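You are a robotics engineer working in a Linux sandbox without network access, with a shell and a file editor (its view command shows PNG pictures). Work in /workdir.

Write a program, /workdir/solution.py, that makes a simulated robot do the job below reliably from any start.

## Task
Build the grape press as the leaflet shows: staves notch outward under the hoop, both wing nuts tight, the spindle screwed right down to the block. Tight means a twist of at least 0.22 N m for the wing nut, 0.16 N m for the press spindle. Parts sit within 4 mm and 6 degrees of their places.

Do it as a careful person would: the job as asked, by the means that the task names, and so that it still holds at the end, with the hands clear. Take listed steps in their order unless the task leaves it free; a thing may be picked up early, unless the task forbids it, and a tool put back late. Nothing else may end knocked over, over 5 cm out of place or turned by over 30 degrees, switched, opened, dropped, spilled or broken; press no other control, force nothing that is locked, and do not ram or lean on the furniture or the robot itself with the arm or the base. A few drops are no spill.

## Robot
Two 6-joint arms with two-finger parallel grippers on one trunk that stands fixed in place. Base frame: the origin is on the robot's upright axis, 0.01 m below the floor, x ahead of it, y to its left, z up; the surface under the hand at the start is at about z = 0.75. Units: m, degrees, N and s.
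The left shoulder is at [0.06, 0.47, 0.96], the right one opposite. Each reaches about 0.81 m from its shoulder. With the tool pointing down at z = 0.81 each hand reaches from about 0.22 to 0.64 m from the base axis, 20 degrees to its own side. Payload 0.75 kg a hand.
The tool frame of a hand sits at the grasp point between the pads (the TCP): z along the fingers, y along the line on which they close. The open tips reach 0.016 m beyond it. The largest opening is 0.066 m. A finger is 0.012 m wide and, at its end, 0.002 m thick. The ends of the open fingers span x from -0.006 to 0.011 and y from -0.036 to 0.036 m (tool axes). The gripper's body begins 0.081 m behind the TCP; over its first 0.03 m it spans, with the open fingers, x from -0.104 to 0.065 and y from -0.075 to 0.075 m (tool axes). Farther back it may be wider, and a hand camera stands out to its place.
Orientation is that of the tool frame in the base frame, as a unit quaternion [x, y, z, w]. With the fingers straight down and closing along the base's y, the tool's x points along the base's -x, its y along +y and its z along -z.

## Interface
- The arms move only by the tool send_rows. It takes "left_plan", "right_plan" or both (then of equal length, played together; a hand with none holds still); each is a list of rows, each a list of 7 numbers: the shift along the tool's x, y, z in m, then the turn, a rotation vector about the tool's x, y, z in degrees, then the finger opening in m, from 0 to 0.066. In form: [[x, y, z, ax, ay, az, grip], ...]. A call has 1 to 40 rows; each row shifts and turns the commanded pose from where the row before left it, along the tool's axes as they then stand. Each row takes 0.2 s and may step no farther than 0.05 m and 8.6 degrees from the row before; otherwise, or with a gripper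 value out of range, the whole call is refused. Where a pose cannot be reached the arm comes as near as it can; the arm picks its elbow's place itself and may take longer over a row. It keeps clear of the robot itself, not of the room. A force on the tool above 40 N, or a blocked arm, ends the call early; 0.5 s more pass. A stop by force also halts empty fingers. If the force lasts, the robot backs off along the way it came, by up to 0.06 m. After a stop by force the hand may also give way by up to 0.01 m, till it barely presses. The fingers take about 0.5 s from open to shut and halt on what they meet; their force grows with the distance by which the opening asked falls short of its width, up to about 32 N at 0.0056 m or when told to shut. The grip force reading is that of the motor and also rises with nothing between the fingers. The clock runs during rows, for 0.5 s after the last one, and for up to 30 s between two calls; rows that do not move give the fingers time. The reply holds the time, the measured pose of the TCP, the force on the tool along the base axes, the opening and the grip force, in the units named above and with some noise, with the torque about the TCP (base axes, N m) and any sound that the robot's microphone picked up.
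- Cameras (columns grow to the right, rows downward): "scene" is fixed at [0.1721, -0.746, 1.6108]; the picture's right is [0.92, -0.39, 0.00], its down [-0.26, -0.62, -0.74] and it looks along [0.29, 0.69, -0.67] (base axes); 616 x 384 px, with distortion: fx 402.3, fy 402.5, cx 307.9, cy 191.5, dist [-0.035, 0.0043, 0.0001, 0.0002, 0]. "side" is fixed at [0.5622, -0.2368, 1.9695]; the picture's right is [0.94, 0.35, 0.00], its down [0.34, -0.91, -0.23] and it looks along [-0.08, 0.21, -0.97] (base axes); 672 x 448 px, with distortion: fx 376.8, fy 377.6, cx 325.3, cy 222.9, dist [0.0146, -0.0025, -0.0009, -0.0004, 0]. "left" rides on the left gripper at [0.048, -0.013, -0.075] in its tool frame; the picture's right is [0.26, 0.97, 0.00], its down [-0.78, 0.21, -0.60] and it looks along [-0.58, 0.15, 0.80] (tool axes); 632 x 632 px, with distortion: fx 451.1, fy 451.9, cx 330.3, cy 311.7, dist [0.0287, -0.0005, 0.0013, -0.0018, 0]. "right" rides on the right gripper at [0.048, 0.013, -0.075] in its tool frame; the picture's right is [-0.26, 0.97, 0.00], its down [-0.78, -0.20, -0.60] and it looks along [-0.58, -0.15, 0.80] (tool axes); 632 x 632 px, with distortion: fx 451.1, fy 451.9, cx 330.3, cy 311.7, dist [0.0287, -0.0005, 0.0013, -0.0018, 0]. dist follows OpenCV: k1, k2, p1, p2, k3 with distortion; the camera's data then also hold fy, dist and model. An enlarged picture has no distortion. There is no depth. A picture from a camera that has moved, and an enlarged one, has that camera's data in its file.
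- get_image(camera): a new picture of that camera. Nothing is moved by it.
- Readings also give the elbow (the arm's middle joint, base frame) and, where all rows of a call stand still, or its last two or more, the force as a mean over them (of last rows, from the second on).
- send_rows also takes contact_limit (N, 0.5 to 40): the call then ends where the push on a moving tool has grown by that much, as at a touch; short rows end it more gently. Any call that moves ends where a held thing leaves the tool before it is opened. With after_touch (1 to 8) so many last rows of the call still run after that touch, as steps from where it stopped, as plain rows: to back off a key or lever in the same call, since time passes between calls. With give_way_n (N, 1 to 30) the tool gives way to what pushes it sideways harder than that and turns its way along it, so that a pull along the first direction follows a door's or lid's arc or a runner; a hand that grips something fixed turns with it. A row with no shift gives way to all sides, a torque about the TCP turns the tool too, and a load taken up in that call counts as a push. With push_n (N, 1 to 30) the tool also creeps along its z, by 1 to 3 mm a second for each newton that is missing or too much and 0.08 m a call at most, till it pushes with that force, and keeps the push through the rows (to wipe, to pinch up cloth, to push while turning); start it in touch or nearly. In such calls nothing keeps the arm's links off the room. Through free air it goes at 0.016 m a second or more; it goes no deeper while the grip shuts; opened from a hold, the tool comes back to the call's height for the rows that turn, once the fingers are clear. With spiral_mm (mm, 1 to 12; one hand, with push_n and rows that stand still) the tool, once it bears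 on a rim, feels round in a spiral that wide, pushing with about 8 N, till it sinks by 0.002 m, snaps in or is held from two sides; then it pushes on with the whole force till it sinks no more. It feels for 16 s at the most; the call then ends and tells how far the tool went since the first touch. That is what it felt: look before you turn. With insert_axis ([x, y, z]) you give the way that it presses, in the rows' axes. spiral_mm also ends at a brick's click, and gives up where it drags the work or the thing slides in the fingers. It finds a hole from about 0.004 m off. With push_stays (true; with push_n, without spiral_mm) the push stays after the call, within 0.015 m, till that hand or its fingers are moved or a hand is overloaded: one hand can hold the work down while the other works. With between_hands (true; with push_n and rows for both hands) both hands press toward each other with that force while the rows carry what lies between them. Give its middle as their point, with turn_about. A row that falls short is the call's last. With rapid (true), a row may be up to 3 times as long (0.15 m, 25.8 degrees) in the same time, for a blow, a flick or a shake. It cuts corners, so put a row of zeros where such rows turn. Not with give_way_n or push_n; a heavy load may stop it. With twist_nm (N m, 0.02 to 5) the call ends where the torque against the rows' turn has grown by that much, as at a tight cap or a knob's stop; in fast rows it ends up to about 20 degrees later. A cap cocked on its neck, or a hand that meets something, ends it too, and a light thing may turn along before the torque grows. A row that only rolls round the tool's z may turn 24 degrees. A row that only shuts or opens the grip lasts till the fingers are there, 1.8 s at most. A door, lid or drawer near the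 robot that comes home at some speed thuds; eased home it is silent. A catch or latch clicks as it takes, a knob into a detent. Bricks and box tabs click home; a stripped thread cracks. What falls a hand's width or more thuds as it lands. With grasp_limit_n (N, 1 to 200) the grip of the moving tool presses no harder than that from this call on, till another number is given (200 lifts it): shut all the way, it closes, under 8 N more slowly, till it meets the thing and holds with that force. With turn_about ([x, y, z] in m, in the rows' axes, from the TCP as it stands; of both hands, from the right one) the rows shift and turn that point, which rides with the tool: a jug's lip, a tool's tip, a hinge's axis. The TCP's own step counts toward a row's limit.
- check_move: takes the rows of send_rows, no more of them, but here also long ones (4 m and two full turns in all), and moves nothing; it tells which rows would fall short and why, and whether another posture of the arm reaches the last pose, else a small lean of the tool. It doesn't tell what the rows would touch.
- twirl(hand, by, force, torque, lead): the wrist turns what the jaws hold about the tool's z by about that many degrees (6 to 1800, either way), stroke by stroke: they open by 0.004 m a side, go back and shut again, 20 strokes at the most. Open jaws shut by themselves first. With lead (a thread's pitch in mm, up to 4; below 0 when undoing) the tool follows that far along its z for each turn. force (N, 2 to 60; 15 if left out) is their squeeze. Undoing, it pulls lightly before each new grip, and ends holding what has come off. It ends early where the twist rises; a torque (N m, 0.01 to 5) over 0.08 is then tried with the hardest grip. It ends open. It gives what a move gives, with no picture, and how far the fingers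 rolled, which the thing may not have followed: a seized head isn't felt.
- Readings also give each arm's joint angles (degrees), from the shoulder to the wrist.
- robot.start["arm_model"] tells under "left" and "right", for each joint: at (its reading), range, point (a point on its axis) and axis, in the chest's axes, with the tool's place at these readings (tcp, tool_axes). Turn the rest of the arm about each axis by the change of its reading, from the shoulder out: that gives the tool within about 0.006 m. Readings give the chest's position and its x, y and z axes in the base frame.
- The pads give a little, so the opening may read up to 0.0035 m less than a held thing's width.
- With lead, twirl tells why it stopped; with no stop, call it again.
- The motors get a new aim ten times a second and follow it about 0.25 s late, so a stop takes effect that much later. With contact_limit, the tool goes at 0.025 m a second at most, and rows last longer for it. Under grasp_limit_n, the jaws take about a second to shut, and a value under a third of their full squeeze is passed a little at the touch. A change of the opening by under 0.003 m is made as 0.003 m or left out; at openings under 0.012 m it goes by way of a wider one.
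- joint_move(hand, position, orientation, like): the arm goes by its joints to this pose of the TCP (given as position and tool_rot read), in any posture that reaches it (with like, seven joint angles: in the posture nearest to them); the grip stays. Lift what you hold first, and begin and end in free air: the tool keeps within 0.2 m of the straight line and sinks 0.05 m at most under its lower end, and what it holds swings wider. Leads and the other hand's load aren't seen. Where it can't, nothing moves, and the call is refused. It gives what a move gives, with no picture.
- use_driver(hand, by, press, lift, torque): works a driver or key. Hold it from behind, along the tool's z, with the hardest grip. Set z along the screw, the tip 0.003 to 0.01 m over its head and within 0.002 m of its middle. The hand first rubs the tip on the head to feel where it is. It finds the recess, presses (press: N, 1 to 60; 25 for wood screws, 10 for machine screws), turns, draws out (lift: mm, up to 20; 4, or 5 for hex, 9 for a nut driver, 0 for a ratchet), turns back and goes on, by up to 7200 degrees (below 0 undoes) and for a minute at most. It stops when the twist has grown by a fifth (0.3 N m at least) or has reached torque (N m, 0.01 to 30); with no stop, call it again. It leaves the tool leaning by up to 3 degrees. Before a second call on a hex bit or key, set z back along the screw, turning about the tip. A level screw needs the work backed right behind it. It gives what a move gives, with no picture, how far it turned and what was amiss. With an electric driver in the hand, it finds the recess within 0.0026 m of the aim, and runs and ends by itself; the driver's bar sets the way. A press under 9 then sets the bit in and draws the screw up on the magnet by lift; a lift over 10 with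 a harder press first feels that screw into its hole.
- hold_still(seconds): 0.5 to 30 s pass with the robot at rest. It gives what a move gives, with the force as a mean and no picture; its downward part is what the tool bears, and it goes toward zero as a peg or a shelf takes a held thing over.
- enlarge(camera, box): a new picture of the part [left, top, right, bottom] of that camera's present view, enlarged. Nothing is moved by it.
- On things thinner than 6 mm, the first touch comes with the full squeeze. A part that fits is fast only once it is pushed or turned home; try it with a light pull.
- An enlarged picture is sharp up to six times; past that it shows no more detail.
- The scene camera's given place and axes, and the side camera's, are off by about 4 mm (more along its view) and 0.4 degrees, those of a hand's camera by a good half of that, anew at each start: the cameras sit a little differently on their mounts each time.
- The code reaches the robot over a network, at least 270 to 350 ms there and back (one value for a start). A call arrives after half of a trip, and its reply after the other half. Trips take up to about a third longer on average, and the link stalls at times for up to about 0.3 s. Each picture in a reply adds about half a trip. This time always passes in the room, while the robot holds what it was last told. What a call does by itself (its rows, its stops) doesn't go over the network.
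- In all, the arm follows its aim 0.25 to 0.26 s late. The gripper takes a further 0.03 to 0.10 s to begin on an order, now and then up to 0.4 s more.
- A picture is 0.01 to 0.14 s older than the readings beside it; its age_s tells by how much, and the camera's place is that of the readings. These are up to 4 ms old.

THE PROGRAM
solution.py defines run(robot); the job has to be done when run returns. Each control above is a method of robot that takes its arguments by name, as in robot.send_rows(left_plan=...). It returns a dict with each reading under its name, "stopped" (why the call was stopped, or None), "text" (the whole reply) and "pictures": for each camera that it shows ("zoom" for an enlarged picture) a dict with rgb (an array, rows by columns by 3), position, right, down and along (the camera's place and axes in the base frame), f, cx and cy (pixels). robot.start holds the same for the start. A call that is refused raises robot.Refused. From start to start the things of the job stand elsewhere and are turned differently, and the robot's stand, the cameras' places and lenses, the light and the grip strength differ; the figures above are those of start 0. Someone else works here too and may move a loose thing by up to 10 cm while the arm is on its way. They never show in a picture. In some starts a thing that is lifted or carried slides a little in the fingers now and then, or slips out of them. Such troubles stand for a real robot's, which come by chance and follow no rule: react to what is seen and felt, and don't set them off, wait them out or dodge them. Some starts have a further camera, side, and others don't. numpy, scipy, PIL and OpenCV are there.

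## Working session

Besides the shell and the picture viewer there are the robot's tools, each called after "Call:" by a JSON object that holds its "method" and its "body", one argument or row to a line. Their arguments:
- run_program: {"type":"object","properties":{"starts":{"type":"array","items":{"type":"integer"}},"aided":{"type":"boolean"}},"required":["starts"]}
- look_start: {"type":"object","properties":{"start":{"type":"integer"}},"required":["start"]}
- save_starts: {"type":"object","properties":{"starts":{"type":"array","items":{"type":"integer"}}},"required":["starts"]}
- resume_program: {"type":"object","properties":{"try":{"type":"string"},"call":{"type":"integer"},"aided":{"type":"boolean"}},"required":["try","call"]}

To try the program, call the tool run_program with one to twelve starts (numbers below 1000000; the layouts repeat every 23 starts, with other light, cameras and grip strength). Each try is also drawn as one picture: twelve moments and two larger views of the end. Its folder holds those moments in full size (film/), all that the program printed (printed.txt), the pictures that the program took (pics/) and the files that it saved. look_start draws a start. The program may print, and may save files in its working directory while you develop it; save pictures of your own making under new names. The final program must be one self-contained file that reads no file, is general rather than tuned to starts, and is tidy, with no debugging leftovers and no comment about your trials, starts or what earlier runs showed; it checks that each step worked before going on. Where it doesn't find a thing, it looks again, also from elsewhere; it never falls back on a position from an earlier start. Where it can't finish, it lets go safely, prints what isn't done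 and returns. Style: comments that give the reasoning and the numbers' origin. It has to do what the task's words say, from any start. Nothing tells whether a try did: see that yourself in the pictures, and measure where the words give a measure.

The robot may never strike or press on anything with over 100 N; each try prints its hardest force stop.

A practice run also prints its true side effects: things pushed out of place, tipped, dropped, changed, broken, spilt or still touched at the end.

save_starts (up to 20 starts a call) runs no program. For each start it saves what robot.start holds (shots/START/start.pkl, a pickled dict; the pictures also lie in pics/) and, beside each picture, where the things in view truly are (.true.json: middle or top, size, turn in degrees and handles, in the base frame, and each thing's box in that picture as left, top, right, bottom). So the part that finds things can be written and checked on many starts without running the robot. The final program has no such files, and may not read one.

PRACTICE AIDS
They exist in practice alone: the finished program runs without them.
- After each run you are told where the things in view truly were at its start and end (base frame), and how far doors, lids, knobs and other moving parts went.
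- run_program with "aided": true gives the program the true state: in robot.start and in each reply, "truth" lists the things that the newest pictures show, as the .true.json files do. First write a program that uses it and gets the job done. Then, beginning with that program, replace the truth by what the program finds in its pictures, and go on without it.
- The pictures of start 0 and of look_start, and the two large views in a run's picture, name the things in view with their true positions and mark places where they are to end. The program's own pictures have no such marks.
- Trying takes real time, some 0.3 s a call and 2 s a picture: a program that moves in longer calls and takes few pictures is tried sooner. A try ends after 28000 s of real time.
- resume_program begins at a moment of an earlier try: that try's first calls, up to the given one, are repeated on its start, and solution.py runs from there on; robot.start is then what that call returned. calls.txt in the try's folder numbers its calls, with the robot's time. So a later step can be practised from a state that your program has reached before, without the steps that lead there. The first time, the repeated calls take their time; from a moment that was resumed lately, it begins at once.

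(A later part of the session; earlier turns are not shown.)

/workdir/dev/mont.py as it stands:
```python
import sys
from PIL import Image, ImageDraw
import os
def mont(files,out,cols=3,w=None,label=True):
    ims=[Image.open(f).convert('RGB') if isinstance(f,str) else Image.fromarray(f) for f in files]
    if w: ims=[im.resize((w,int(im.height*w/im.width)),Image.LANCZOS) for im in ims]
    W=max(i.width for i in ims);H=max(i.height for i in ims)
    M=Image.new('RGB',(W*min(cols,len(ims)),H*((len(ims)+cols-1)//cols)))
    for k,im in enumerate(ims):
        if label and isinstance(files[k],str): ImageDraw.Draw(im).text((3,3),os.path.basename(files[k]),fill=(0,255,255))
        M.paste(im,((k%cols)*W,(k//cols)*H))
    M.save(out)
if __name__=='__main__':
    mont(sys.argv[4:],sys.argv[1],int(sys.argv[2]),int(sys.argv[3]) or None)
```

```bash
cd /workdir; cat src/p6_job.py src/p8_run.py
```

```text
# ---------------------------------------------------------------------------------------------
# Taking and placing
# ---------------------------------------------------------------------------------------------

def misfit(kind, pose, seat):
    """How far a pose is from a seat: sideways, upward, in lean and in turn."""
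    off = inv(seat) @ pose
    return np.array([norm((place_of(pose) - place_of(seat))[:2]), pose[2, 3] - seat[2, 3], lean(off),
                     abs(wrap(heading(off[:3, 0]), kind.period)) if kind.period else 0])


class Handler(Lookout):
    """Takes parts and puts them down."""

    def close_views(self, arm, thing):
        """The hand's picture and, for a thing at the press, the fixed cameras', all set true on the press base."""
        views, base = [arm.look()], self.scene.base
        if self.scene.at_press(thing):
            width = 2.4 * thing.kind.mesh.radius + 40
            views += filter(None, [self.enlarged(camera, thing.middle, width) for camera in self.fixed])
            for view in views:
                fit = refine([view], [base.body], self.middle, [1, 1, 1, 0.2, 0.2, 0.2],
                             self.scene.bodies(base, thing) + [thing.body])
                if fit.support > 0.45 and fit.count > 60:
                    if view is views[0]:
                        arm.sight(view, fit, self.middle)
                        arm.calibrate()
                    view.pose = inv(fit.move) @ view.pose
        return views

    def inspect(self, arm, thing, near):
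        """Look at a thing from close by and correct its pose; also see that its neighbours are still there."""
        for tool in itertools.islice(self.scene.viewpoints(arm, thing.body, near), 0, 12, 6):
            self.go(arm, tool, WIDE_OPEN)
            views = [arm.look()]
            pose, fit = recognise(views, thing.kind, thing.pose, 12, self.scene.bodies(thing), thing.loose)
            if fit.support > FAINT and fit.count > 25:
                thing.pose = pose
                views += filter(None, [self.enlarged(camera, thing.middle, 380) for camera in self.fixed])
                for other in self.vanished(views, thing):
                    raise Lost(other)
                return
        raise Lost(thing)

    def check_place(self, views, thing, span, loose):
        """Correct the pose of a thing that is at most a few mm off."""
        fit = locate(views, [thing.body], shift(thing.middle), [span, span, 0, 0, 0, span],
                     [span / 2, span / 2, 0.7 * loose, 0.3 * loose, 0.3 * loose, span / 2], self.scene.bodies(thing))
        if fit.support < SEEN or fit.count < 25:
            raise Lost(thing)
        thing.pose = fit.move @ thing.pose

    def check_hold(self, arm):
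        """See how a thing sits in the fingers now."""
        thing = arm.held
        thing.pose = arm.tool @ arm.in_hand
        views, others = self.close_views(arm, thing), self.scene.bodies()
        # It can slide between the pads and swing about the closing line; the rest is nearly fixed.
        frame, freedom = arm.tool @ shift(TIP), np.array([1, 0.4, 1, 0.7, 2, 0.7])
        fit = locate(views, [thing.body], frame, np.zeros(6), freedom, others)
        for span in [8, 0, 8, 4, 20, 4], [15, 0, 15, 12, 50, 8]:
            wide = locate(views, [thing.body], frame, span, 5 * freedom, others)
            fit = wide if wide.support > fit.support + 0.08 else fit
            if fit.support > FAINT:
                break
        thing.pose = fit.move @ thing.pose
        arm.in_hand = inv(arm.tool) @ thing.pose

    def take(self, thing, carry):
        """Pinch a thing and lift it a little."""
        arm = carry.arm
        self.go(arm, above(thing.pose @ carry.grasp, 32), carry.width + STRADDLE)
        for height, span in (27, 6), (0, 3):
            arm.settle(above(thing.pose @ carry.grasp, height), within=(2, 3, 2))
            self.check_place([arm.look()], thing, span, thing.loose)
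        arm.settle(thing.pose @ carry.grasp, within=(1, 1, 1.5))
        arm.grip(0)
        arm.held, arm.in_hand = thing, inv(arm.tool) @ thing.pose
        if slide := self.scene.way_in(arm):
            arm.travel(slide)
        arm.travel(way_up(arm, arm.tool, place_of(arm.in_hand))[1:4])
        self.check_hold(arm)

    def bring(self, arm, pose, within):
        """Bring the held thing to a pose; gives how far off it stays."""
        arm.settle(pose @ inv(arm.in_hand), place_of(arm.in_hand), within)
        return norm(place_of(arm.tool @ arm.in_hand) - place_of(pose))

    def lower(self, arm, pose, beyond):
        """Take the held thing down to a pose and let the shoulder sink on by so much; gives how far it went on.

        Were the other joints to go on too, they would shove a thing that is held up sideways.
        """
        path = arm.line(arm.tool, pose @ inv(arm.in_hand), 1.5)
        sink = np.degrees(beyond / norm((place_of(pose) - arm.shoulder)[:2]))
        arm.follow(np.concatenate([path, path[-1] + np.outer([0.5, 1], [0, sink, 0, 0, 0, 0])]))
        return pose[2, 3] - (arm.tool @ arm.in_hand)[2, 3]

    def put(self, arm, seat, depth):
        """Lower the held thing into a seat whose last so many mm are a close fit. False if it won't go in.

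        The arm lands within about 1 mm of its aim, which is more than some seats leave, so the thing
        pecks lightly at places round the aim till it sinks in.
        """
        thing = arm.held
        heights = np.arange(depth + 14, depth + 110, 8)
        gaps = room(apply(shift(np.outer(heights, Z)) @ seat, thing.kind.dots), self.scene.others()).min(0)
        clear = heights[(gaps > 9).argmax()]  # from there down it may pass close by other things
        self.go(arm, above(seat, clear + 10) @ inv(arm.in_hand))
        self.bring(arm, above(seat, clear), (2, 3, 2))
        self.check_hold(arm)
        if clear > heights[0]:
            self.bring(arm, above(seat, clear - 3), (1.5, 3, 1.5))
            self.bring(arm, above(seat, heights[0] + 2), (2, 3, 2))
            self.check_hold(arm)
        self.bring(arm, above(seat, heights[0]), (1.2, 2, 1.5))
        for attempt in range(14):
            aim = shift(apply(yaw(137.5 * attempt), 0.5 * np.sqrt(max(attempt - 2, 0)) * X)) @ seat
            if self.bring(arm, above(aim, depth + 2), (0.6, 1.2, 0.8)) > 6 and attempt > 1:
                break  # something is in the way
            if not depth or self.lower(arm, above(aim, depth - 1), 6) > 2.5:
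                for beyond in (5, 14, 25):  # what rubs gets a firmer push, of up to 8 N
                    if self.lower(arm, seat, beyond) > -1.8:
                        break
                self.check_hold(arm)
                if (misfit(thing.kind, thing.pose, seat) < [3, 2.5, 5, 5]).all():
                    return True
            self.bring(arm, above(seat, depth + 5), (2, 3, 2))
            self.check_hold(arm)
        return False

    def release(self, arm, thing, most=STRADDLE):
        """Take the push off, open by as much as the neighbours allow, and rise."""
        arm.held = None
        arm.follow([arm.joints])
        openings = np.minimum(arm.gap + 1.5 + np.arange(LET_GO, most + 1, 2), WIDE_OPEN)  # the pads give by 1.5 mm
        hands = np.array([apply(arm.tool, arm.hand(opening)) for opening in openings])
        gaps = room(hands, self.scene.others(thing)).min(0)
        arm.grip(openings[np.cumprod(gaps > min(gaps[0], 7) - 0.5).sum() - 1])
        arm.travel(way_up(arm, arm.tool)[1:4])

    def set_down(self, arm, spot):
        """Leave the held thing on the table."""
        thing = arm.held
        if not self.put(arm, spot, 0):
            self.lower(arm, spot, 5)
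        self.release(arm, thing)
        thing.pose = shift((place_of(thing.pose) - place_of(spot)) * [1, 1, 0]) @ spot

    def put_aside(self, thing):
        """Take a thing, held or not, to the handiest free spot."""
        carry = self.scene.plan(thing, self.scene.spots(thing))
        if not carry:
            raise Trouble(f'no hand can carry the {thing.kind.name} from where it is')
        if not carry.arm.held:
            self.inspect(carry.arm, thing, carry.arm.solve(thing.pose @ carry.grasp))
            self.take(thing, carry)
        self.set_down(carry.arm, carry.target)

    def draw_near(self, hoop):
        """Hook the fingertips into a hoop that lies too far off for a pinch, and tow it. False if there is no way."""
        scene, arm = self.scene, min(self.arms, key=lambda arm: norm(hoop.middle - arm.shoulder))
        self.inspect(arm, hoop, arm.joints)
        outward, hand, others = heading(hoop.middle - arm.shoulder), arm.hand(12), scene.others(hoop)
        best, least = None, norm(hoop.middle - arm.shoulder) - 10
        for angle, tilt in itertools.product(range(120, 241, 15), (20, 30, 40, 50)):
            way = apply(yaw(outward + angle), X)
            # The fingers start 15 mm short of the wall, so the hoop moves from the fourth step on.
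            tools = aimed(hoop.middle - Z + np.outer(np.arange(35, 170, 5), way), outward, tilt)
            poses = shift(np.outer(np.arange(-15, 120, 5).clip(0), way)) @ hoop.pose
            gaps = room(apply(poses, HOOP.dots), others).min(0)
            free = (room(apply(tools, hand), others, slack_of(hand)).min(0) > 1) & (gaps > min(gaps[0] - 1, 8))
            count = np.cumprod(free & (strain(arm.solve(tools)) < 8)).sum()
            if count and norm(place_of(poses[count - 1]) - arm.shoulder) < least:
                best, least = tools[:count], norm(place_of(poses[count - 1]) - arm.shoulder)
                end = poses[count - 1]
        if best is None:
            return False
        self.go(arm, above(best[0], 30), 12)
        arm.settle(best[0], within=(3, 1.5, 3))
        arm.travel(arm.solve(np.concatenate([best[1:], best[-2:-4:-1]])))
        arm.travel(way_up(arm, arm.tool)[1:4])
        hoop.pose = end
        self.find_again(hoop, [])
        return True

    def make_way(self, thing):
        """No hand can get at a thing: tow it nearer if it is the hoop, or else move its nearest neighbour off."""
        if thing.kind is HOOP and not self.scene.at_press(thing) and self.draw_near(thing):
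            return
        apart = {other: norm(other.middle - thing.middle) - other.kind.mesh.radius
                 for other in self.scene.others(thing) if other.kind.pinches and other.seat is None}
        if min(apart.values(), default=np.inf) > 90:
            raise Trouble(f'no hand can bring the {thing.kind.name} to its place')
        self.put_aside(min(apart, key=apart.get))

    def next_carry(self, things, goals, goal_costs):
        """Of some things the one that is cheapest to bring to a goal, and its next carry if there is any."""
        chosen, best, limit = things[0], None, np.inf
        for regrasps, thing in itertools.product(range(3), things):
            if regrasps * REGRASP_COST < limit and (carry := self.scene.plan(thing, goals, goal_costs, limit, regrasps)):
                chosen, best, limit = thing, carry, carry.cost
        return chosen, best

    def fetch(self, kind, goals, goal_costs):
        """Get a loose thing of a kind into a hand, held so that it can go to one of the goals. Gives that carry."""
        for _ in range(7):
            things = self.scene.unseated(kind)
            things = list(filter(self.scene.at_press, things)) or things  # one that sits badly is in the others' way
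            thing, carry = self.next_carry(things, goals, goal_costs)
            if carry:
                self.inspect(carry.arm, thing, carry.arm.solve(thing.pose @ carry.grasp))
                _, carry = self.next_carry([thing], goals, goal_costs)
            if not carry:
                self.make_way(thing)
                continue
            self.take(thing, carry)
            _, carry = self.next_carry([thing], goals, goal_costs)
            if not carry:
                self.put_aside(thing)
            elif carry.final:
                return carry
            else:
                self.set_down(carry.arm, carry.target)
        raise Trouble(f'no grasp brings the {kind.name} to its place')

    def leave(self, arm):
        """Let go of a thing in its seat, and see how it sits then."""
        thing = arm.held
        self.release(arm, thing)
        pose, fit = recognise(self.close_views(arm, thing), thing.kind, thing.pose, 4, self.scene.bodies(thing), 5)
        if fit.support < SEEN:
            raise Lost(thing)
        thing.pose = pose


# ---------------------------------------------------------------------------------------------
# The job
# ---------------------------------------------------------------------------------------------

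def sits(thing, seat):
    """The task allows 4 mm and 6 degrees. The staves leave the plate less; threads may be part way down."""
    aside, up, leaning, turned = misfit(thing.kind, thing.pose, seat)
    return (aside < (1.7 if thing.kind is PLATE else 3.3) and -(16 if thing.kind in THREADS else 3.3) < up < 3.3
            and max(leaning, turned) < 5.2)


class Builder(Turner):
    """Goes through the leaflet's steps."""

    def install(self, kind, seats, depth, seat_costs=0):
        """Get a thing of a kind into one of the seats, which are so deep, whatever gets moved or slips."""
        for _ in range(12):
            try:
                for thing, seat in itertools.product(self.scene.unseated(kind), seats):
                    if sits(thing, seat):
                        if kind in THREADS:
                            thing.pose = level(seat, thing.pose[2, 3])
                            self.screw_down(thing)
                        thing.seat = seat
                        return
                carry = self.fetch(kind, seats, seat_costs)
                arm = carry.arm
                thing = arm.held
                if not (self.start_nut(arm, carry.target) if kind is NUT else self.put(arm, carry.target, depth)):
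                    self.put_aside(thing)
                elif kind in THREADS:  # it is looked at before each stroke
                    self.release(arm, thing)
                else:
                    self.leave(arm)
            except Lost as lost:
                self.find_again(lost.thing, seats if lost.thing.kind is kind else [])
        raise Trouble(f'the {kind.name} does not go into its place')

    def upright(self, place, step):
        """Upright poses at a place in the press, so many degrees apart."""
        return self.scene.base.pose @ shift(place) @ yaw(np.arange(0, 360, step))

    def over(self, kind, height):
        """The place in the press at some height over the middle of the part of a kind, as that really sits."""
        pose = next(thing.pose for thing in self.scene.things if thing.kind is kind)
        return [*place_of(inv(self.scene.base.pose) @ pose)[:2], height]

    def look_around(self):
        self.find_base()
        for arm in self.arms:
            self.calibrate(arm)
        self.take_stock()

    def lay_plate(self):
        self.install(PLATE, self.upright(TRAY_TOP * Z, 15), 0)

    def stand_staves(self):
        pockets = self.upright(POCKET_FLOOR * Z, 45) @ shift(STAVE_RADIUS * X)
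        rest = self.scene.pocket_costs(pockets)
        while True:
            seats = [thing.seat for thing in self.scene.things if thing.kind is STAVE and thing.seat is not None]
            filled = sum(1 << k for k, pocket in enumerate(pockets) if any(np.allclose(pocket, seat) for seat in seats))
            if filled == 255:
                return
            costs = np.array([np.inf if filled >> k & 1 else rest[filled | 1 << k] for k in range(8)])
            self.install(STAVE, pockets, TRAY_TOP - POCKET_FLOOR, costs - costs.min())

    def slip_on_hoop(self):
        self.install(HOOP, self.upright((POCKET_FLOOR + STAVE_STEP) * Z, 180), STAVE_HIGH - STAVE_STEP)

    def stand_block(self):
        # Its hollow foot goes over the plate's peg.
        self.install(BLOCK, self.upright(self.over(PLATE, TRAY_TOP + PLATE_THICK), 15), PLATE_HIGH - PLATE_THICK)

    def lay_beam(self):
        self.install(BEAM, self.upright(COLLAR_TOP * Z, 180), STUD_TOP - COLLAR_TOP)

    def screw_on_nuts(self):
        for side in (-1, 1):
            self.install(NUT, self.upright([0, side * POST_Y, STUD_TOP - NUT_LEAD_IN], 10), NUT_LEAD_IN)

    def screw_in_spindle(self):
        start = self.over(BEAM, COLLAR_TOP + BOSS_TOP - SPINDLE_LEAD_IN)
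        self.install(SPINDLE, self.upright(start, 10), SPINDLE_LEAD_IN)

    def clear_hands(self):
        for arm in self.arms:
            if arm.held:
                self.put_aside(arm.held)
            self.park(arm)


def run(robot):
    builder = Builder(robot)
    steps = [('finding the parts', builder.look_around), ('the plate', builder.lay_plate),
             ('the staves', builder.stand_staves), ('the hoop', builder.slip_on_hoop),
             ('the block', builder.stand_block), ('the beam', builder.lay_beam),
             ('the wing nuts', builder.screw_on_nuts), ('the spindle', builder.screw_in_spindle)]
    for number, (_, step) in enumerate(steps):
        try:
            step()
        except (Trouble, robot.Refused) as trouble:
            print(f'Stopped: {trouble}. Not done: {", ".join(name for name, _ in steps[number:])}.')
            break
    else:
        print('The press is built.')
    try:
        builder.clear_hands()
    except (Trouble, robot.Refused) as trouble:
        print(f'The hands are not clear: {trouble}.')
```

```bash
cd /workdir; cat src/p7_screw.py; cat dev/plantest.py; cat dev/stands.py; cat dev/b.sh
```

```text
# ---------------------------------------------------------------------------------------------
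# Turning threads
# ---------------------------------------------------------------------------------------------

# pitch: mm a turn. end: the height at which it gets tight. opening: lets the fingers pass round it.
# holds, the firmest first: (heading of the closing line on the thing, how far off that may be,
# height on its axis, how far the fingertips go past that point).
Thread = namedtuple('Thread', 'pitch end opening holds')
THREADS = {NUT: Thread(1.5, COLLAR_TOP + BEAM_THICK, 58, [(78, 34, 10, 3), (0, 15, 17, 8)]),
           SPINDLE: Thread(2, TRAY_TOP + PLATE_THICK + BLOCK_HIGH, WIDE_OPEN, [(0, 90, 78, 6)])}
WAYS, TILTS = np.meshgrid(np.arange(0, -360, -5), np.arange(-70, 71, 5))
# The tool as for aimed(), with its fingertips by bite past a height on the thread's axis.
Stance = namedtuple('Stance', 'way tilt height bite')


def stance_tools(thing, stances):
    way, tilt, height, bite = np.moveaxis(np.array(stances, float), -1, 0)
    return aimed(place_of(thing.pose) + np.multiply.outer(height, Z), way, tilt) @ shift(np.multiply.outer(bite, Z))


def evenly(path, step):
    """The postures of a fine path between which no joint goes much farther than step."""
    gone = np.r_[0, np.cumsum(abs(np.diff(path, axis=0)).max(1))]
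    return path[np.searchsorted(gone, np.linspace(0, gone[-1], int(gone[-1] / step) + 2)[1:] - 1e-9)]


class Turner(Handler):
    """Screws wing nuts and the spindle down."""

    def swings(self, arm, thing, tools, bearable=3):
        """For tools that stand 5 degrees apart along their rows, how far the hand can swing on from each."""
        joints = arm.solve(tools)
        free = (strain(joints) < bearable) & (arm.burden(joints, 0) < STALL - 0.8)
        if free.any():
            hand = arm.hand(THREADS[thing.kind].opening)
            free[free] = room(apply(tools[free], hand), self.scene.others(thing), slack_of(hand)).min(0) > 1
        return 5 * np.cumprod([np.roll(free, -k, -1) for k in range(37)], 0)[1:].sum(0)

    def best_stroke(self, thing, arm_now, stance_now, firm):
        """The arm, the stance to start from and the angle of the longest stroke on a thing as it stands."""
        best, holds = (0, None, None, 0), THREADS[thing.kind].holds
        for arm, hold in itertools.product(self.arms, holds):
            line, leeway, height, bite = hold
            stances = np.stack(np.broadcast_arrays(WAYS, TILTS, height, bite), -1)
            angles = self.swings(arm, thing, stance_tools(thing, stances))
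            askew = wrap(WAYS + 90 - heading(thing.pose[:3, 0]) - line, 180)
            worth = 100 + angles - 8 * abs(askew) / leeway - abs(TILTS - 30) / 10
            if firm and hold is holds[0]:  # a finger meets a wing 23 degrees past the middle of the hold
                worth += 200 * (angles > askew + 45)
            worth *= (angles > 0) * (abs(askew) <= leeway) * (1 if arm is arm_now else 0.8)
            if stance_now:
                worth *= np.where(abs(TILTS - stance_now.tilt) < 20, 1, 0.9)
            k = np.unravel_index(worth.argmax(), worth.shape)
            if worth[k] > best[0]:
                best = worth[k], arm, Stance(*stances[k]), angles[k]
        if not best[0]:
            raise Trouble(f'no hand can swing round the {thing.kind.name}')
        return best[1:]

    def check_thread(self, arm, thing):
        """See how high a thing is on its thread and how it is turned; gives by how much it lags what was thought."""
        for look in lambda: [arm.look()], lambda: self.close_views(arm, thing):
            fit = locate(look(), [thing.body], thing.pose, [0, 0, 3, 0, 0, thing.kind.period / 2],
                         [0.4, 0.4, 2, 0.2, 0.2, 90], self.scene.bodies(thing))
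            if fit.support > SEEN:
                thing.pose = level(fit.move @ thing.pose, (fit.move @ thing.pose)[2, 3])
                return wrap(heading(fit.move[:3, 0]) - 15, thing.kind.period) + 15
        raise Lost(thing)

    def swing(self, arm, thing, angle, piece=180, press=0):
        """Turn what the hand holds clockwise and down along its thread, piece by piece.

        Ends early, with True, once the fingers are prised 3 mm apart.
        """
        angles, start, least = np.arange(angle + 1.0), arm.tool, arm.gap
        moves = shift(np.outer(-angles / 360 * THREADS[thing.kind].pitch, Z)) @ yaw(-angles, place_of(thing.pose))
        path = arm.solve(moves @ start)
        for first in range(0, angle, piece):
            if not arm.follow(evenly(path[first:first + piece + 1], 5), press=press) or abs(arm.gap - least) > 3:
                break
            least = min(least, arm.gap)
        gone = -heading((arm.tool @ inv(start))[:3, 0])
        thing.pose = moves[abs(wrap(angles - gone)).argmin()] @ thing.pose
        return arm.gap > least + 3

    def take_stance(self, thing, arm, stance, old):
        """Bring the open fingers round a thing for a stroke, by swinging back from an old stance if that can be done."""
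        opening, path = THREADS[thing.kind].opening, None
        if old and abs(old.tilt - stance.tilt) < 20:
            now = old._replace(way=stance.way - 120 + wrap(heading(arm.tool[:3, 1]) - 90 - stance.way + 120))
            path = arm.solve(stance_tools(thing, np.linspace(now, stance, 90)))
        if path is None or not in_reach(path, 6).all():
            self.go(arm, above(stance_tools(thing, stance), 25), opening)
        else:
            arm.travel(evenly(path, 7), opening)
        arm.settle(stance_tools(thing, stance), within=(2, 2, 3))

    def screw_down(self, thing):
        """Turn a thing down its thread till it is tight. The torque reading is too rough to tell, but the grip does.

        A wing prises fingers that squeeze with 23 N or more apart by 0.3 mm a degree, which takes 0.4 N m.
        Where there is no wing, the fingers slip round at about 0.3 N m. Both are more than the task asks.
        """
        thread, arm, stance, slips = THREADS[thing.kind], None, None, 0
        for _ in range(120):
            old_arm, old = arm, stance
            arm, stance, angle = self.best_stroke(thing, arm, stance, slips > 0)
            self.take_stance(thing, arm, stance, old if arm is old_arm else None)
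            lag = self.check_thread(arm, thing)
            left = thing.pose[2, 3] - self.scene.table - thread.end
            if left < 1.5 and lag > 18:
                slips += 1
            elif thing.kind is SPINDLE:
                slips = 0
            if slips == (4 if thing.kind is NUT else 2):
                break
            if thing.kind is NUT and abs(lag) > 10:  # the wings stand otherwise than the stance was chosen for
                continue
            arm.settle(stance_tools(thing, stance), within=(2, 2, 3))
            arm.grip(0)
            if thing.kind is NUT and left < 2 and arm.gap < 35:
                if self.swing(arm, thing, angle, piece=8):
                    break
            else:  # short strokes keep slipping fingers on the thing; a light push helps the thread to catch
                short = slips or (thing.kind is SPINDLE and left < 0)
                self.swing(arm, thing, min(angle, 30) if short else angle, press=2 * (left > 9.5))
            arm.grip(thread.opening)
        else:
            raise Trouble(f'the {thing.kind.name} does not get tight')
        self.release(arm, thing, WIDE_OPEN)
        self.check_thread(arm, thing)
        if thing.pose[2, 3] - self.scene.table > thread.end + 2:
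            raise Trouble(f'the {thing.kind.name} sticks before it is down')

    def start_nut(self, arm, seat):
        """Set the held nut on its stud and give it a first stroke. False if it won't catch."""
        nut, mouth = arm.held, above(seat, NUT_LEAD_IN)
        self.go(arm, above(mouth, 22) @ inv(arm.in_hand))
        for _ in range(4):
            self.bring(arm, above(mouth, 8), (2, 3, 2))
            self.check_hold(arm)
            self.bring(arm, above(mouth, 2), (0.6, 1.2, 1))
            self.lower(arm, above(mouth, -1), 4)
            arm.follow([arm.joints], press=2)
            nut.pose = level(mouth, (arm.tool @ arm.in_hand)[2, 3])
            self.swing(arm, nut, self.swings(arm, nut, yaw(WAYS[0], place_of(mouth)) @ arm.tool, 6)[0], press=2)
            self.check_hold(arm)
            if (misfit(NUT, nut.pose, seat)[:3] < [2, 1.3, 5]).all():
                return True
            self.go(arm, above(mouth, 12) @ inv(arm.in_hand))
        return False
"dry run of the planner: plantest.py what seed layouts...   (what: letters of psHbBnS; F = each stave falls once)"
from off import *
def middle_of(k,p): d=apply(p,k.mesh.corners);return (d.min(0)+d.max(0))/2
Arm.travel=Arm.settle=lambda *a,**k:True
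class Dry(Builder):
    def __init__(s,n,seed):
        s.rng=rng=np.random.default_rng([n,seed]);L=pickle.load(open('layouts.pkl','rb'))[n];st=pickle.load(open('/workdir/shots/0/start.pkl','rb'))
        s.arms=[Arm(Fake(st),h) for h in('left','right')];P=L['press'];s.scene=sc=Scene(s.arms,Thing(BASE,P));s.out=[];s.fall=0
        for a in s.arms:
            a.joints=PARKED+0.
            if seed: a.faults[:12]=rng.normal(size=12)*[4,4,4,.1,.1,.2,.4,.5,.5,2,2,2]
        sc.things+=[Thing(RACK,P@shift([0,310,0])),Thing(HOLDER,P@shift([55,-345,0]))]
        for t in L['things']:
            if t['name'] in('leaflet','copper coil'): continue
            k=KINDS[t['name']];c=np.r_[np.array(t['centre'][:2])*1000,sc.table]
            if k is not SPINDLE: sc.things.append(Thing(k,shift(c)@yaw(t['yaw']+(90 if k in(HOOP,BEAM) else 0))))
            elif t['centre'][2]*1000-sc.table>30: sc.things.append(Thing(k,P@shift([55,-345,0])))
            else:
                ps=[shift(c-middle_of(k,p)*[1,1,0])@p for p in yaw(rng.uniform(0,360,60))@k.rests[0]]
                sc.things.append(Thing(k,max(ps,key=lambda p:min(0,room(apply(p,k.dots)[None],sc.things).min()))))
        ls=[Thing(LEAFLET,P@shift([x,y,0])) for x in(190,205,225) for y in(-50,0,-100,-75,-25)]
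        sc.things.append(max(ls,key=lambda l:min(8,min(room(apply(t.pose,t.kind.dots)[None],[l]).min() for t in sc.things))))
    def inspect(s,arm,thing,near):
        if next(s.scene.viewpoints(arm,thing.body,near),None) is None: s.out.append('NOVIEW')
    def take(s,thing,c):
        a=c.arm;a.joints=q=a.solve(thing.pose@c.grasp);a.held,a.in_hand,a.gap=thing,inv(c.grasp),c.width;r=a.solve(c.target@c.grasp)
        w=s.scene.way_in(a);b=a.burden(w[-1] if w else q,thing.kind.kg)
        s.out.append(f"{thing.kind.name.split()[-1][:2]}{a.name[0].upper()}{c.width:.0f}{'>' if not c.final else '='+str(round(heading((inv(s.scene.base.pose)@c.target)[:3,0])/45)%8) if thing.kind is STAVE else ''}"+(f'[e{q[2]:.0f}]' if q[2]<50 else '')+(f'[E{r[2]:.0f}]' if r[2]<50 else '')+(f'[b{b:.1f}]' if b>3.7 else ''))
        if s.fall and thing.kind.name in s.fall and not hasattr(thing,'fell'):
            thing.fell=1;a.held=None;k=thing.kind
            for _ in range(200):
                i=s.rng.integers(1,len(k.rests));p=shift(np.r_[thing.middle[:2]+s.rng.normal(size=2)*30,s.scene.table])@yaw(s.rng.uniform(0,360))@k.rests[i]
                for h in (0,18):
                    g=room(apply(above(p,h),k.dots)[None],s.scene.others(thing)).min()
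                    if -.5<g<(1 if h else 99): thing.pose=above(p,h);s.out.append(f'FELL{i}');raise Lost(thing)
    def find_again(s,*a): pass
    def go(s,arm,tool,o=None): arm.joints=arm.solve(tool);s.out.append(f'TOW{180-lean(tool):.0f}')
    def draw_near(s,h):
        p=h.middle;r=Builder.draw_near(s,h);s.out.append(f'{(h.middle-p)[:2].round()}');return r
    def put(s,arm,seat,depth): arm.held.pose=seat;arm.joints=arm.solve(seat@inv(arm.in_hand));return True
    def start_nut(s,arm,seat):
        s.put(arm,seat,0);s.out.append(f'sw{s.swings(arm,arm.held,yaw(WAYS[0],place_of(seat))@arm.tool,6)[0]}');return True
    def release(s,arm,*a): arm.held=None
    leave=release
    def screw_down(s,th):
        arm=st=None;A=[]
        for i in range(5):
            arm,st,a=s.best_stroke(th,arm,st,False);th.pose=th.pose@yaw(-a);A.append(a)
        s.out.append(f'turn{np.mean(A):.0f}')
if __name__=='__main__':
  for n in [int(a) for a in sys.argv[3:]] or range(23):
    j=Dry(n,int(sys.argv[2]));t=time.time();sc=j.scene;P=sc.base.pose;w=sys.argv[1];j.fall='oak stave pressing block'*('F' in w)
    done={PLATE:[P@shift(TRAY_TOP*Z)],STAVE:j.upright(36*Z,45)@shift(STAVE_RADIUS*X),HOOP:[P@shift(117*Z)],BLOCK:[P@shift(65.4*Z)],BEAM:[P@shift(COLLAR_TOP*Z)],NUT:P@shift([[0,105,181.3],[0,-105,181.3]]),SPINDLE:[]}
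    for c,f,k in zip('psHbBnS',(j.lay_plate,j.stand_staves,j.slip_on_hoop,j.stand_block,j.lay_beam,j.screw_on_nuts,j.screw_in_spindle),done):
        try:
            if c in w: f();continue
        except Trouble as e:
            j.out.append(f'**{str(e)[:8]}**')
            for a in j.arms: a.held=None
        for th,p in zip([x for x in sc.things if x.kind is k],done[k]): th.pose=th.seat=p
    print(n,place_of(P)[:2].round(),f'{time.time()-t:.0f}s',' '.join(j.out),flush=True)
from off import *
L=pickle.load(open('layouts.pkl','rb'));N=('iron hoop','pressing plate','pressing block','press beam');out={}
for d in glob.glob('/workdir/shots/*'):
    n=int(d.split('/')[-1]);T={}
    for f in glob.glob(d+'/pics/*.true.json'):
        j=json.load(open(f))
        for t in (j if isinstance(j,list) else j['things']): T[t['name']]=np.array(t['centre'])*1000
    l=L[n%23];A=np.array([[t['centre'] for t in l['things'] if t['name']==k][0] for k in N])*1000;B=np.array([T[k] for k in N])
    a,b=[(M-M.mean(0))@[1,1j,0] for M in(A,B)];M=shift(B.mean(0))@yaw(np.degrees(np.angle((b*a.conj()).sum())))@shift(-A.mean(0));out[n]=M
pickle.dump(out,open('stands.pkl','wb'))
for k in range(23): print(k,' | '.join('%d: %.0f %.0f %.0f'%(n,*place_of(out[n]@L[k]['press'])[:2],heading((out[n]@L[k]['press'])[:3,0])) for n in sorted(out) if n%23==k))
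U={}
for n in sorted(out):
    P=out[n]@L[n%23]['press'];k=next((k for k in U if k%23==n%23 and norm(place_of(out[k]@L[k%23]['press'])-place_of(P))<8),n);U.setdefault(k,[]).append(n)
print('UNIQ',' | '.join('%d x%d: %.0f %.0f'%(k,len(v),*place_of(out[k]@L[k%23]['press'])[:2]) for k,v in sorted(U.items(),key=lambda kv:kv[0]%23) if sum(j%23==k%23 for j in U)>1));print('UNIQ',*U)
print('UNIQ no side:',[n for n in out if not os.path.exists(f'/workdir/shots/{n}/pics/000_side.png')])
#!/bin/bash
# dev build; args are python lines appended
cd /workdir; python3 dev/build.py tools x1 && for l in "$@"; do echo "$l" >> solution.py; done
```

```bash
cd /workdir; cat dev/py; cat dev/off.py; cat dev/tools.py; cat dev/x1.py; dev/py stands.py | grep UNIQ; ls shots/26/pics
```

```text
#!/bin/bash
cd /workdir/dev; PYTHONPATH=/workdir/dev:$PYTHONPATH OMP_NUM_THREADS=1 python3 "$@"
"offline helpers"
import sys,pickle,glob,os,time,json
sys.path.insert(0,'/workdir/dev')
from core import *
import core
from mont import mont
np.set_printoptions(suppress=True,linewidth=200,precision=2)
def draw(v,bodies,others=(),k=1,col=(0,255,0),im=None):
    if im is None:
        im=v.rgb.copy();im[v.free==0,2]|=96;im=cv2.resize(im,None,fx=k,fy=k,interpolation=cv2.INTER_CUBIC)
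    if len(bodies):
        p,n=v.outline(bodies,others,4/k)
        for u in (v.project(p)+.5)*k-.5: im[int(round(u[1])),int(round(u[0]))]=col
    return im
def load(run):
    "list of (call, kwargs, state, picture)"
    run='/workdir/runs/'+run
    L=pickle.load(open(run+'/log.pkl','rb'));fs=sorted((f for f in glob.glob(run+'/pics/*.png') if not os.path.basename(f).startswith('000')),key=lambda f:int(os.path.basename(f).split('_')[0]))
    P=[];last={}
    if L[0][2]['clock']>1: fs=fs[len(L[0][2]['pictures']):]
    for n,k,q,i in L:
        last.update(q)
        for c,p in q.get('pictures',{}).items():
            if n=='start': continue
            p.update(file=fs[len(P)],cam=k['camera'],zoom=c=='zoom',state=dict(last),call=i);P.append(p)
    return L,P
def pic(p): return {**p,'rgb':cv2.imread(p['file'])[...,::-1].copy()}
class Fake:
    def __init__(s,start): s.start=start
    def get_image(s,camera): return {'pictures':{camera:pic(s.p)}}
def handview(arm,p):
    arm.robot=Fake(None);arm.robot.p=p;arm.read(p['state']);return arm.look()
class Run:
    "views of a run with the calibration of one of its checkpoints"
    def __init__(s,run,ck=None):
        s.L,s.P=load(run);cks=sorted(glob.glob(f'/workdir/runs/{run}/ck_*.pkl'),key=lambda f:int(f.split('_')[-1][:-4]))
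        s.ck=pickle.load(open(cks[-1] if ck is None else f'/workdir/runs/{ck}.pkl' if isinstance(ck,str) else f'/workdir/runs/{run}/ck_{ck}.pkl','rb'))
        st=pickle.load(open('/workdir/shots/0/start.pkl','rb'));s.arms={h:Arm(Fake(st),h) for h in('left','right')}
        for a,x in zip(s.arms.values(),s.ck['arms']): a.faults=x['faults'];a.mount=x['mount'];a.sightings=x['sightings']
        s.base=s.ck['things'][0]['pose'];s.truth=s.L[0][2].get('truth')
    def view(s,call):
        p=[p for p in s.P if p['call']==call][0]
        if p['cam'] in s.arms and not p['zoom']: return handview(s.arms[p['cam']],p)
        v=View(pic(p));v.pose=s.ck['job']['fixes'][p['cam']]@v.pose;return v
def show(ims,cols=3,w=640,out='/tmp/m.png'):
    ims=[cv2.resize(i,(w,int(i.shape[0]*w/i.shape[1])),interpolation=cv2.INTER_AREA) if i.shape[1]!=w else i for i in ims];rows=[]
    for k in range(0,len(ims),cols):
        r=ims[k:k+cols];h=max(i.shape[0] for i in r);row=np.zeros((h,w*cols,3),np.uint8)
        for j,i in enumerate(r): row[:i.shape[0],j*w:j*w+w]=i
        rows.append(row)
    cv2.imwrite(out,np.vstack(rows)[...,::-1])
def fitparams(make,p,views,reaches=(8,5,3,2,2),sd=None):
    "make(p,k) -> (bodies,others) for view k; Gauss-Newton on edges, by finite differences of nearest edge"
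    p=np.array(p,float);p0=p.copy();sd=np.full(len(p),20.) if sd is None else np.array(sd,float)
    def ends(b): return np.concatenate([m.edges[:,:2]@q[:3,:3].T+q[:3,3] for m,q in b])
    for reach in reaches:
        Js=[];os_=[];cs=[]
        for k,v in enumerate(views):
            b,o=make(p,k);pts,n=v.outline(b,o,5)
            if not len(pts): continue
            off,c=v.match(pts,n,reach);E=ends(b);d=E[:,1]-E[:,0]
            t=np.clip(((pts[:,None]-E[:,0])*d).sum(2)/((d*d).sum(1)+1e-9),0,1);e=norm(E[:,0]+t[...,None]*d-pts[:,None],axis=2).argmin(1);t=t[np.arange(len(e)),e][:,None]
            J=[]
            for i in range(len(p)):
                E2=ends(make(p+np.eye(len(p))[i]*.05,k)[0]);J.append(((v.project(E2[e,0]*(1-t)+E2[e,1]*t)-v.project(E[e,0]*(1-t)+E[e,1]*t))*n).sum(1)/.05)
            Js.append(np.array(J).T);os_.append(off);cs.append(c)
        J,off,c=map(np.concatenate,(Js,os_,cs));s=np.zeros(len(p))
        for _ in range(6):
            m=off-J@s;W=J.T*c/(1+(4*m/reach)**2);s=np.linalg.solve(W@J+np.diag(1/sd**2),W@off-(p-p0)/sd**2)
        p=p+s
    print('sup',np.mean(c*(abs(m)<1)).round(2),'p',p,'sd',np.sqrt(np.diag(inv(W@J+np.diag(1/sd**2)))));return p
KINDS={k.name:k for k in vars(core).values() if isinstance(k,Kind)}
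def survey_of(run):
    V=[]
    for d in pickle.load(open(f'/workdir/runs/{run}/views.pkl','rb')):
        v=View.__new__(View);v.__dict__.update(d);v.open=v.free;v.edges=None;v.maps={};v.image=np.log(cv2.GaussianBlur(np.float32(v.rgb),(0,0),.8)+60);V.append(v)
    r=Run(run);T=[Thing(k,shift([t['centre'][0]*1000,t['centre'][1]*1000,r.base[2,3]])@yaw(t['yaw']+(90 if k in(HOOP,BEAM) else 0))@k.rests[0]) for t in r.truth for k in [KINDS.get(t['name'])] if k and k.pinches]
    for a in r.arms.values(): a.joints=PARKED+[0,1.,.2,0,0,0]
    for v in V[:-12]: v.blockers=r.arms['left'].bodies()+r.arms['right'].bodies()
    return V,r,T
def things_of(r): return [Thing(KINDS[t['kind']],t['pose'],t['seat']) for t in r.ck['things']]
def file_of(r,call): return [p['file'] for p in r.P if p['call']==call][0]
def job_of(r):
    j=Builder.__new__(Builder);j.arms=list(r.arms.values());T=things_of(r);j.scene=Scene(j.arms,T[0]);j.scene.things=T;j.__dict__.update(r.ck['job']);return j
# ---- development layer: logging and overlays ----
import pickle, time, os, sys, traceback
np.set_printoptions(suppress=True,linewidth=200,precision=1)
LOG=[];T0=time.time();STATE={'n':0,'clock':0,'truth':[],'k':0}
class Rec:
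    def __init__(s,robot):
        s.r=robot;s.start=robot.start;s.Refused=robot.Refused;LOG.append(('start',{},dict(robot.start),0));STATE['truth']=robot.start.get('truth',[])
    def __getattr__(s,n):
        if n.startswith('_'): raise AttributeError(n)
        def f(**k):
            r=getattr(s.r,n)(**k);STATE['n']+=1;STATE['clock']=r.get('clock',STATE['clock']);STATE['last']=r
            if r.get('truth'): STATE['truth']=r['truth']
            q=dict(r);q['pictures']={c:{a:b for a,b in p.items() if a!='rgb'} for c,p in r['pictures'].items()}
            LOG.append((n,k,q,STATE['n']))
            extra=[l for l in r['text'].split('\n') if not l.startswith(('clock','left_','right_','left joints','right joints','chest','taken','stops so far'))]
            if extra and n not in('get_image','enlarge'): say('  !',n,' | '.join(extra)[:400])
            return r
        return f
def say(*a):
    with open('trace.txt','a') as f: print(f"[{STATE['n']} {STATE['clock']:.0f}s]",*a,file=f)
def draw(v,bodies,others=(),col=(0,255,0),im=None):
    if im is None: im=v.rgb.copy()
    if len(bodies):
        p,n=v.outline(bodies,others,4)
        for u in v.project(p): im[int(round(u[1])),int(round(u[0]))]=col
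    return im
def snap(tag,views,bodies=(),others=()):
    STATE['k']+=1
    for i,v in enumerate(views): cv2.imwrite(f"d{STATE['n']:04d}_{STATE['k']:03d}_{tag}{i}.jpg",draw(v,bodies,others)[...,::-1],[cv2.IMWRITE_JPEG_QUALITY,92,cv2.IMWRITE_JPEG_SAMPLING_FACTOR,cv2.IMWRITE_JPEG_SAMPLING_FACTOR_444])
_locate=locate
def locate(views,bodies,frame,span,doubt,others=(),**k):
    f=_locate(views,bodies,frame,span,doubt,others,**k);tag=sys._getframe(1).f_code.co_name
    if tag not in QUIET:
        say('   ',tag,f'sup {f.support:.2f} n {f.count}',untwist(inv(frame)@f.move@frame),'sd',np.sqrt(np.diag(inv(f.sureness+np.diag(1/np.square(doubt,dtype=float))))))
        snap(tag,views,[(m,f.move@p) for m,p in bodies],others)
    return f
QUIET=set()
KINDS={k.name:k for k in(BASE,PLATE,STAVE,HOOP,BLOCK,BEAM,NUT,SPINDLE)}
def truth_things(job):
    for t in LOG[0][2]['truth']:
        k=KINDS.get(t['name'])
        if k:
            th=Thing(k,shift([t['centre'][0]*1000,t['centre'][1]*1000,job.scene.table])@yaw(t['yaw']+(90 if k in(HOOP,BEAM) else 0))@k.rests[0]);th.rest=k.rests[0];job.scene.things.append(th)
def save(job,tag):
    T=job.scene.things
    d=dict(things=[{**t.__dict__,'kind':t.kind.name} for t in T],arms=[{**{k:v for k,v in a.__dict__.items() if k not in('robot','palm','palm_dots')},'held':T.index(a.held) if a.held else None} for a in job.arms],
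           job={k:v for k,v in job.__dict__.items() if k not in('robot','arms','scene','views')})
    pickle.dump(d,open(f"ck_{STATE['n']}.pkl",'wb'));pickle.dump(LOG,open('log.pkl','wb'));say('CKPT',tag,f'real {time.time()-T0:.0f} cpu {time.process_time():.0f}')
def restore(job,path):
    d=pickle.load(open(path,'rb'));T=[];K={k.name:k for k in globals().values() if isinstance(k,Kind)}
    for t in d['things']:
        th=Thing(K[t['kind']],t['pose']);th.__dict__.update({**t,'kind':K[t['kind']]});T.append(th)
    job.scene=Scene(job.arms,T[0]);job.scene.things=T;job.__dict__.update(d['job'])
    for a,x in zip(job.arms,d['arms']):
        now=a.joints;a.__dict__.update({**x,'held':None if x['held'] is None else T[x['held']]});say('resume diff',now-a.joints);a.joints=now
    STATE['n']=int(path.split('_')[-1][:-4])
def guarded(f):
    def run(robot):
        try: f(Rec(robot))
        except Exception: say(traceback.format_exc());print(traceback.format_exc()[-600:])
        finally: pickle.dump(LOG,open('log.pkl','wb'));say('END',f'real {time.time()-T0:.0f} cpu {time.process_time():.0f}')
    return run
QUIET|={'recognise','find_leaflet','<genexpr>','<listcomp>','calibrate','find_base'}
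def tr(name,p):
    c=[t for t in STATE['truth'] if t['name']==name]
    if c:
        t=min(c,key=lambda t:norm(np.array(t['centre'])*1000-p));return t['centre'],t['yaw'],t['tilt'],t['foot_top_z']
    return ''
def wrapm(cls,name,before=None,after=None):
    f=getattr(cls,name)
    def g(s,*a,**k):
        n=STATE['n']
        if before: before(s,*a,**k)
        r=f(s,*a,**k)
        if after: after(r,STATE['n']-n,s,*a,**k)
        return r
    setattr(cls,name,g)
def rel(job,pose):
    p=inv(job.scene.base.pose)@pose;return np.r_[place_of(p),lean(p),heading(p[:3,0])]
wrapm(Arm,'settle',after=lambda r,n,s,tool,point=TIP,*a,**k:say('   settle',r,n,-s.error(tool,point),'q',s.joints))
wrapm(Arm,'grip',after=lambda r,n,s,o,**k:say('   grip',round(o,1),'gap',round(s.gap,1)))
wrapm(Handler,'lower',after=lambda r,n,s,arm,pose,b:say('   lower',untwist(inv(pose)@arm.tool@arm.in_hand)))
_misfit=misfit
def misfit(*a):
    r=_misfit(*a);sys._getframe(1).f_code.co_name!='sits' and say('   misfit',r);return r
wrapm(Handler,'take',before=lambda s,th,c:say('TAKE',th.kind.name,c.arm.name,c.width,apply(c.grasp,TIP),'tilt',round(180-float(lean(th.pose@c.grasp))),'cost',round(c.cost,1),'final',c.final,'at',rel(s,th.pose),tr(th.kind.name,th.middle)))
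wrapm(Handler,'put',before=lambda s,arm,seat,d:say('PUT',arm.held.kind.name,rel(s,seat),'gap',round(arm.gap,1)),after=lambda r,n,s,*a:say('put',r,n))
wrapm(Handler,'leave',before=lambda s,arm:STATE.update(th=arm.held),after=lambda r,n,s,*a,**k:say('LEFT',rel(s,STATE['th'].pose)))
wrapm(Handler,'inspect',after=lambda r,n,s,arm,th,near:say('inspected',th.kind.name,rel(s,th.pose)))
wrapm(Scene,'way_in',after=lambda r,n,s,arm:len(r) and say('SLIDE',len(r),arm.burden(arm.joints,arm.held.kind.kg),arm.burden(r[-1],arm.held.kind.kg)))
def _stock(r,n,s,lost=None,*a,**k):
    say('STOCK',n,f'cpu {time.process_time():.0f}')
    for t in s.scene.things[1:] if not lost else s.scene.things[-1:]: say('  FOUND' if lost else '     ',t.kind.name,rel(s,t.pose),tr(t.kind.name,t.middle) if lost else '')
def _far(s,fallen=False):
    if fallen and HASTY: raise Trouble('dev: not found nearby')
wrapm(Lookout,'take_stock',before=_far,after=_stock)
wrapm(Lookout,'find_again',before=lambda s,lost,seats:(say('LOST',lost.kind.name,rel(s,lost.pose),[l.split()[-1] for l in traceback.format_exc().split('\n') if ', in ' in l and ', in g' not in l][1:]),print('lost',lost.kind.name,STATE['n'])),after=_stock)
wrapm(Turner,'check_thread',after=lambda r,n,s,arm,th:say('  thread',rel(s,th.pose),'lag',round(r)))
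wrapm(Turner,'swing',after=lambda r,n,s,arm,th,angle,**k:say('  swing',arm.name,angle,*[a for a in k if k[a]],r,'gap',round(arm.gap,1),'tq',arm.torque))
wrapm(Turner,'best_stroke',after=lambda r,n,*a:say('  stroke',r[0].name,np.array(r[1]),r[2]))
wrapm(Turner,'start_nut',after=lambda r,n,*a:say('START NUT',r,n))
import fcntl,ctypes,resource
_search=Lookout.search
def search(s,*a):
    with open(f'/tmp/lock{os.getpid()%2}','w') as f:
        fcntl.flock(f,fcntl.LOCK_EX);r=_search(s,*a)
        for v in a[0]: v.edges,v.maps=None,{}
        ctypes.CDLL('libc.so.6').malloc_trim(0);say('searched',r,'MB',resource.getrusage(0).ru_maxrss//1024);return r
Lookout.search=search
wrapm(Handler,'draw_near',after=lambda r,n,s,h:say('TOW',r,n))
wrapm(Handler,'put_aside',before=lambda s,th:say('ASIDE',th.kind.name))
_install=Builder.install
def install(s,kind,goals,*a,**k):
    if kind is not STAVE and any(t.kind is kind and t.seat is not None and norm(place_of(t.seat)-place_of(goals[0]))<20 for t in s.scene.things): return
    r=_install(s,kind,goals,*a,**k);save(s,kind.name)
    if STOP==kind.name: raise Trouble('dev stop')
    return r
Builder.install=install
_look=Builder.look_around
def look_around(s):
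    if RESUME: restore(s,f'/workdir/runs/{RESUME}.pkl');STATE['n']+=1
    else: _look(s);save(s,'found')
Builder.look_around=look_around
_run=run
@guarded
def run(robot):
    global RESUME
    if robot.start['clock']>1:
        import glob
        for f in sorted(glob.glob('/workdir/runs/*/ck_*.pkl')):
            c=os.path.dirname(f)+'/calls.txt'
            if os.path.exists(c) and f"\n{f.split('_')[-1][:-4]} {robot.start['clock']:.1f} s" in open(c).read(): RESUME=f[14:-4]
        print('resume',RESUME,robot.start['clock']);assert RESUME
        robot.start=dict(robot.start,pictures=pickle.load(open(f'/workdir/runs/{RESUME.split("/")[0]}/first.pkl','rb')),**{k:v for k,v in robot.hold_still(seconds=.5).items() if k!='pictures'})
    pickle.dump(dict(robot.start['pictures']),open('first.pkl','wb'))
    _run(robot)
RESUME=STOP=None;HASTY=True
UNIQ 0 x4: 509 56 | 23 x2: 556 3 | 1 x3: 528 -29 | 24 x2: 528 -30 | 2 x3: 548 -132 | 25 x1: 522 72 | 71 x1: 548 -132 | 3 x2: 485 -96 | 26 x4: 471 -295 | 72 x2: 478 -196 | 4 x3: 487 -7 | 73 x1: 487 -7 | 5 x3: 489 99 | 28 x2: 489 99 | 6 x4: 531 3 | 52 x1: 531 3 | 7 x3: 535 8 | 30 x2: 585 -42 | 9 x2: 507 -9 | 32 x2: 507 -9 | 10 x3: 505 34 | 56 x2: 505 34 | 11 x5: 565 -28 | 34 x1: 565 -28 | 12 x2: 527 -104 | 35 x2: 527 -105 | 5003 x1: 527 -105 | 13 x2: 495 -27 | 36 x1: 495 -27 | 82 x1: 549 -73 | 14 x3: 515 -50 | 37 x2: 515 -50 | 15 x2: 562 -32 | 61 x2: 562 -32 | 16 x3: 487 -66 | 39 x1: 487 -66 | 17 x4: 535 35 | 40 x2: 535 35 | 18 x3: 551 -140 | 41 x2: 541 -41 | 19 x4: 556 -60 | 42 x2: 556 -60 | 20 x5: 622 -21 | 43 x2: 579 -77 | 89 x2: 622 -21 | 21 x1: 516 -29 | 44 x2: 517 -79 | 67 x2: 518 -129 | 22 x3: 511 -4 | 68 x1: 511 -3
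UNIQ 0 1 2 3 4 5 6 7 8 9 10 11 12 13 14 15 16 17 18 19 20 21 22 23 24 25 26 28 30 32 34 35 36 37 39 40 41 42 43 44 52 56 61 67 68 71 72 73 82 89 5003
UNIQ no side: []
000_left.json
000_left.png
000_left.true.json
000_right.json
000_right.png
000_right.true.json
000_scene.json
000_scene.png
000_scene.true.json
000_side.json
000_side.png
000_side.true.json
```

Call:
{"method": "look_start", "body": {
  "start": 26
}}

```text
clock: 0.0
left_position: [0.396, 0.4697, 1.0864]
left_tool_rot: [0.0, 1.0, 0.001, -0.004]
left_contact_force: [1.0, -0.4, -0.1]
left_torque: [-0.03, 0.06, -0.01]
left_finger_gap: 0.066
left_gripper_force: 0.1
left_joint angles: [0.1, -3.9, 0.0, 89.6, -0.1, 94.9, 0.1]
left_elbow: [0.0991, 0.4702, 1.2631]
right_position: [0.3568, -0.3358, 1.0905]
right_tool_rot: [0.0, 1.0, -0.002, -0.004]
right_contact_force: [-0.5, 0.0, 0.1]
right_torque: [-0.03, 0.06, -0.01]
right_finger_gap: 0.066
right_gripper_force: 0.1
right_joint angles: [24.3, -5.8, 0.0, 90.9, 0.0, 95.5, 24.2]
right_elbow: [0.0859, -0.4579, 1.265]
chest position: [0.0, -0.0001, 0.9599]
chest axes: [[1.0, 0.0, 0.0], [0.0, 1.0, 0.0], [0.0, 0.0, 1.0]]
pictures: runs/035_start26/pics/000_scene.png, runs/035_start26/pics/000_right.png, runs/035_start26/pics/000_left.png, runs/035_start26/pics/000_side.png
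```

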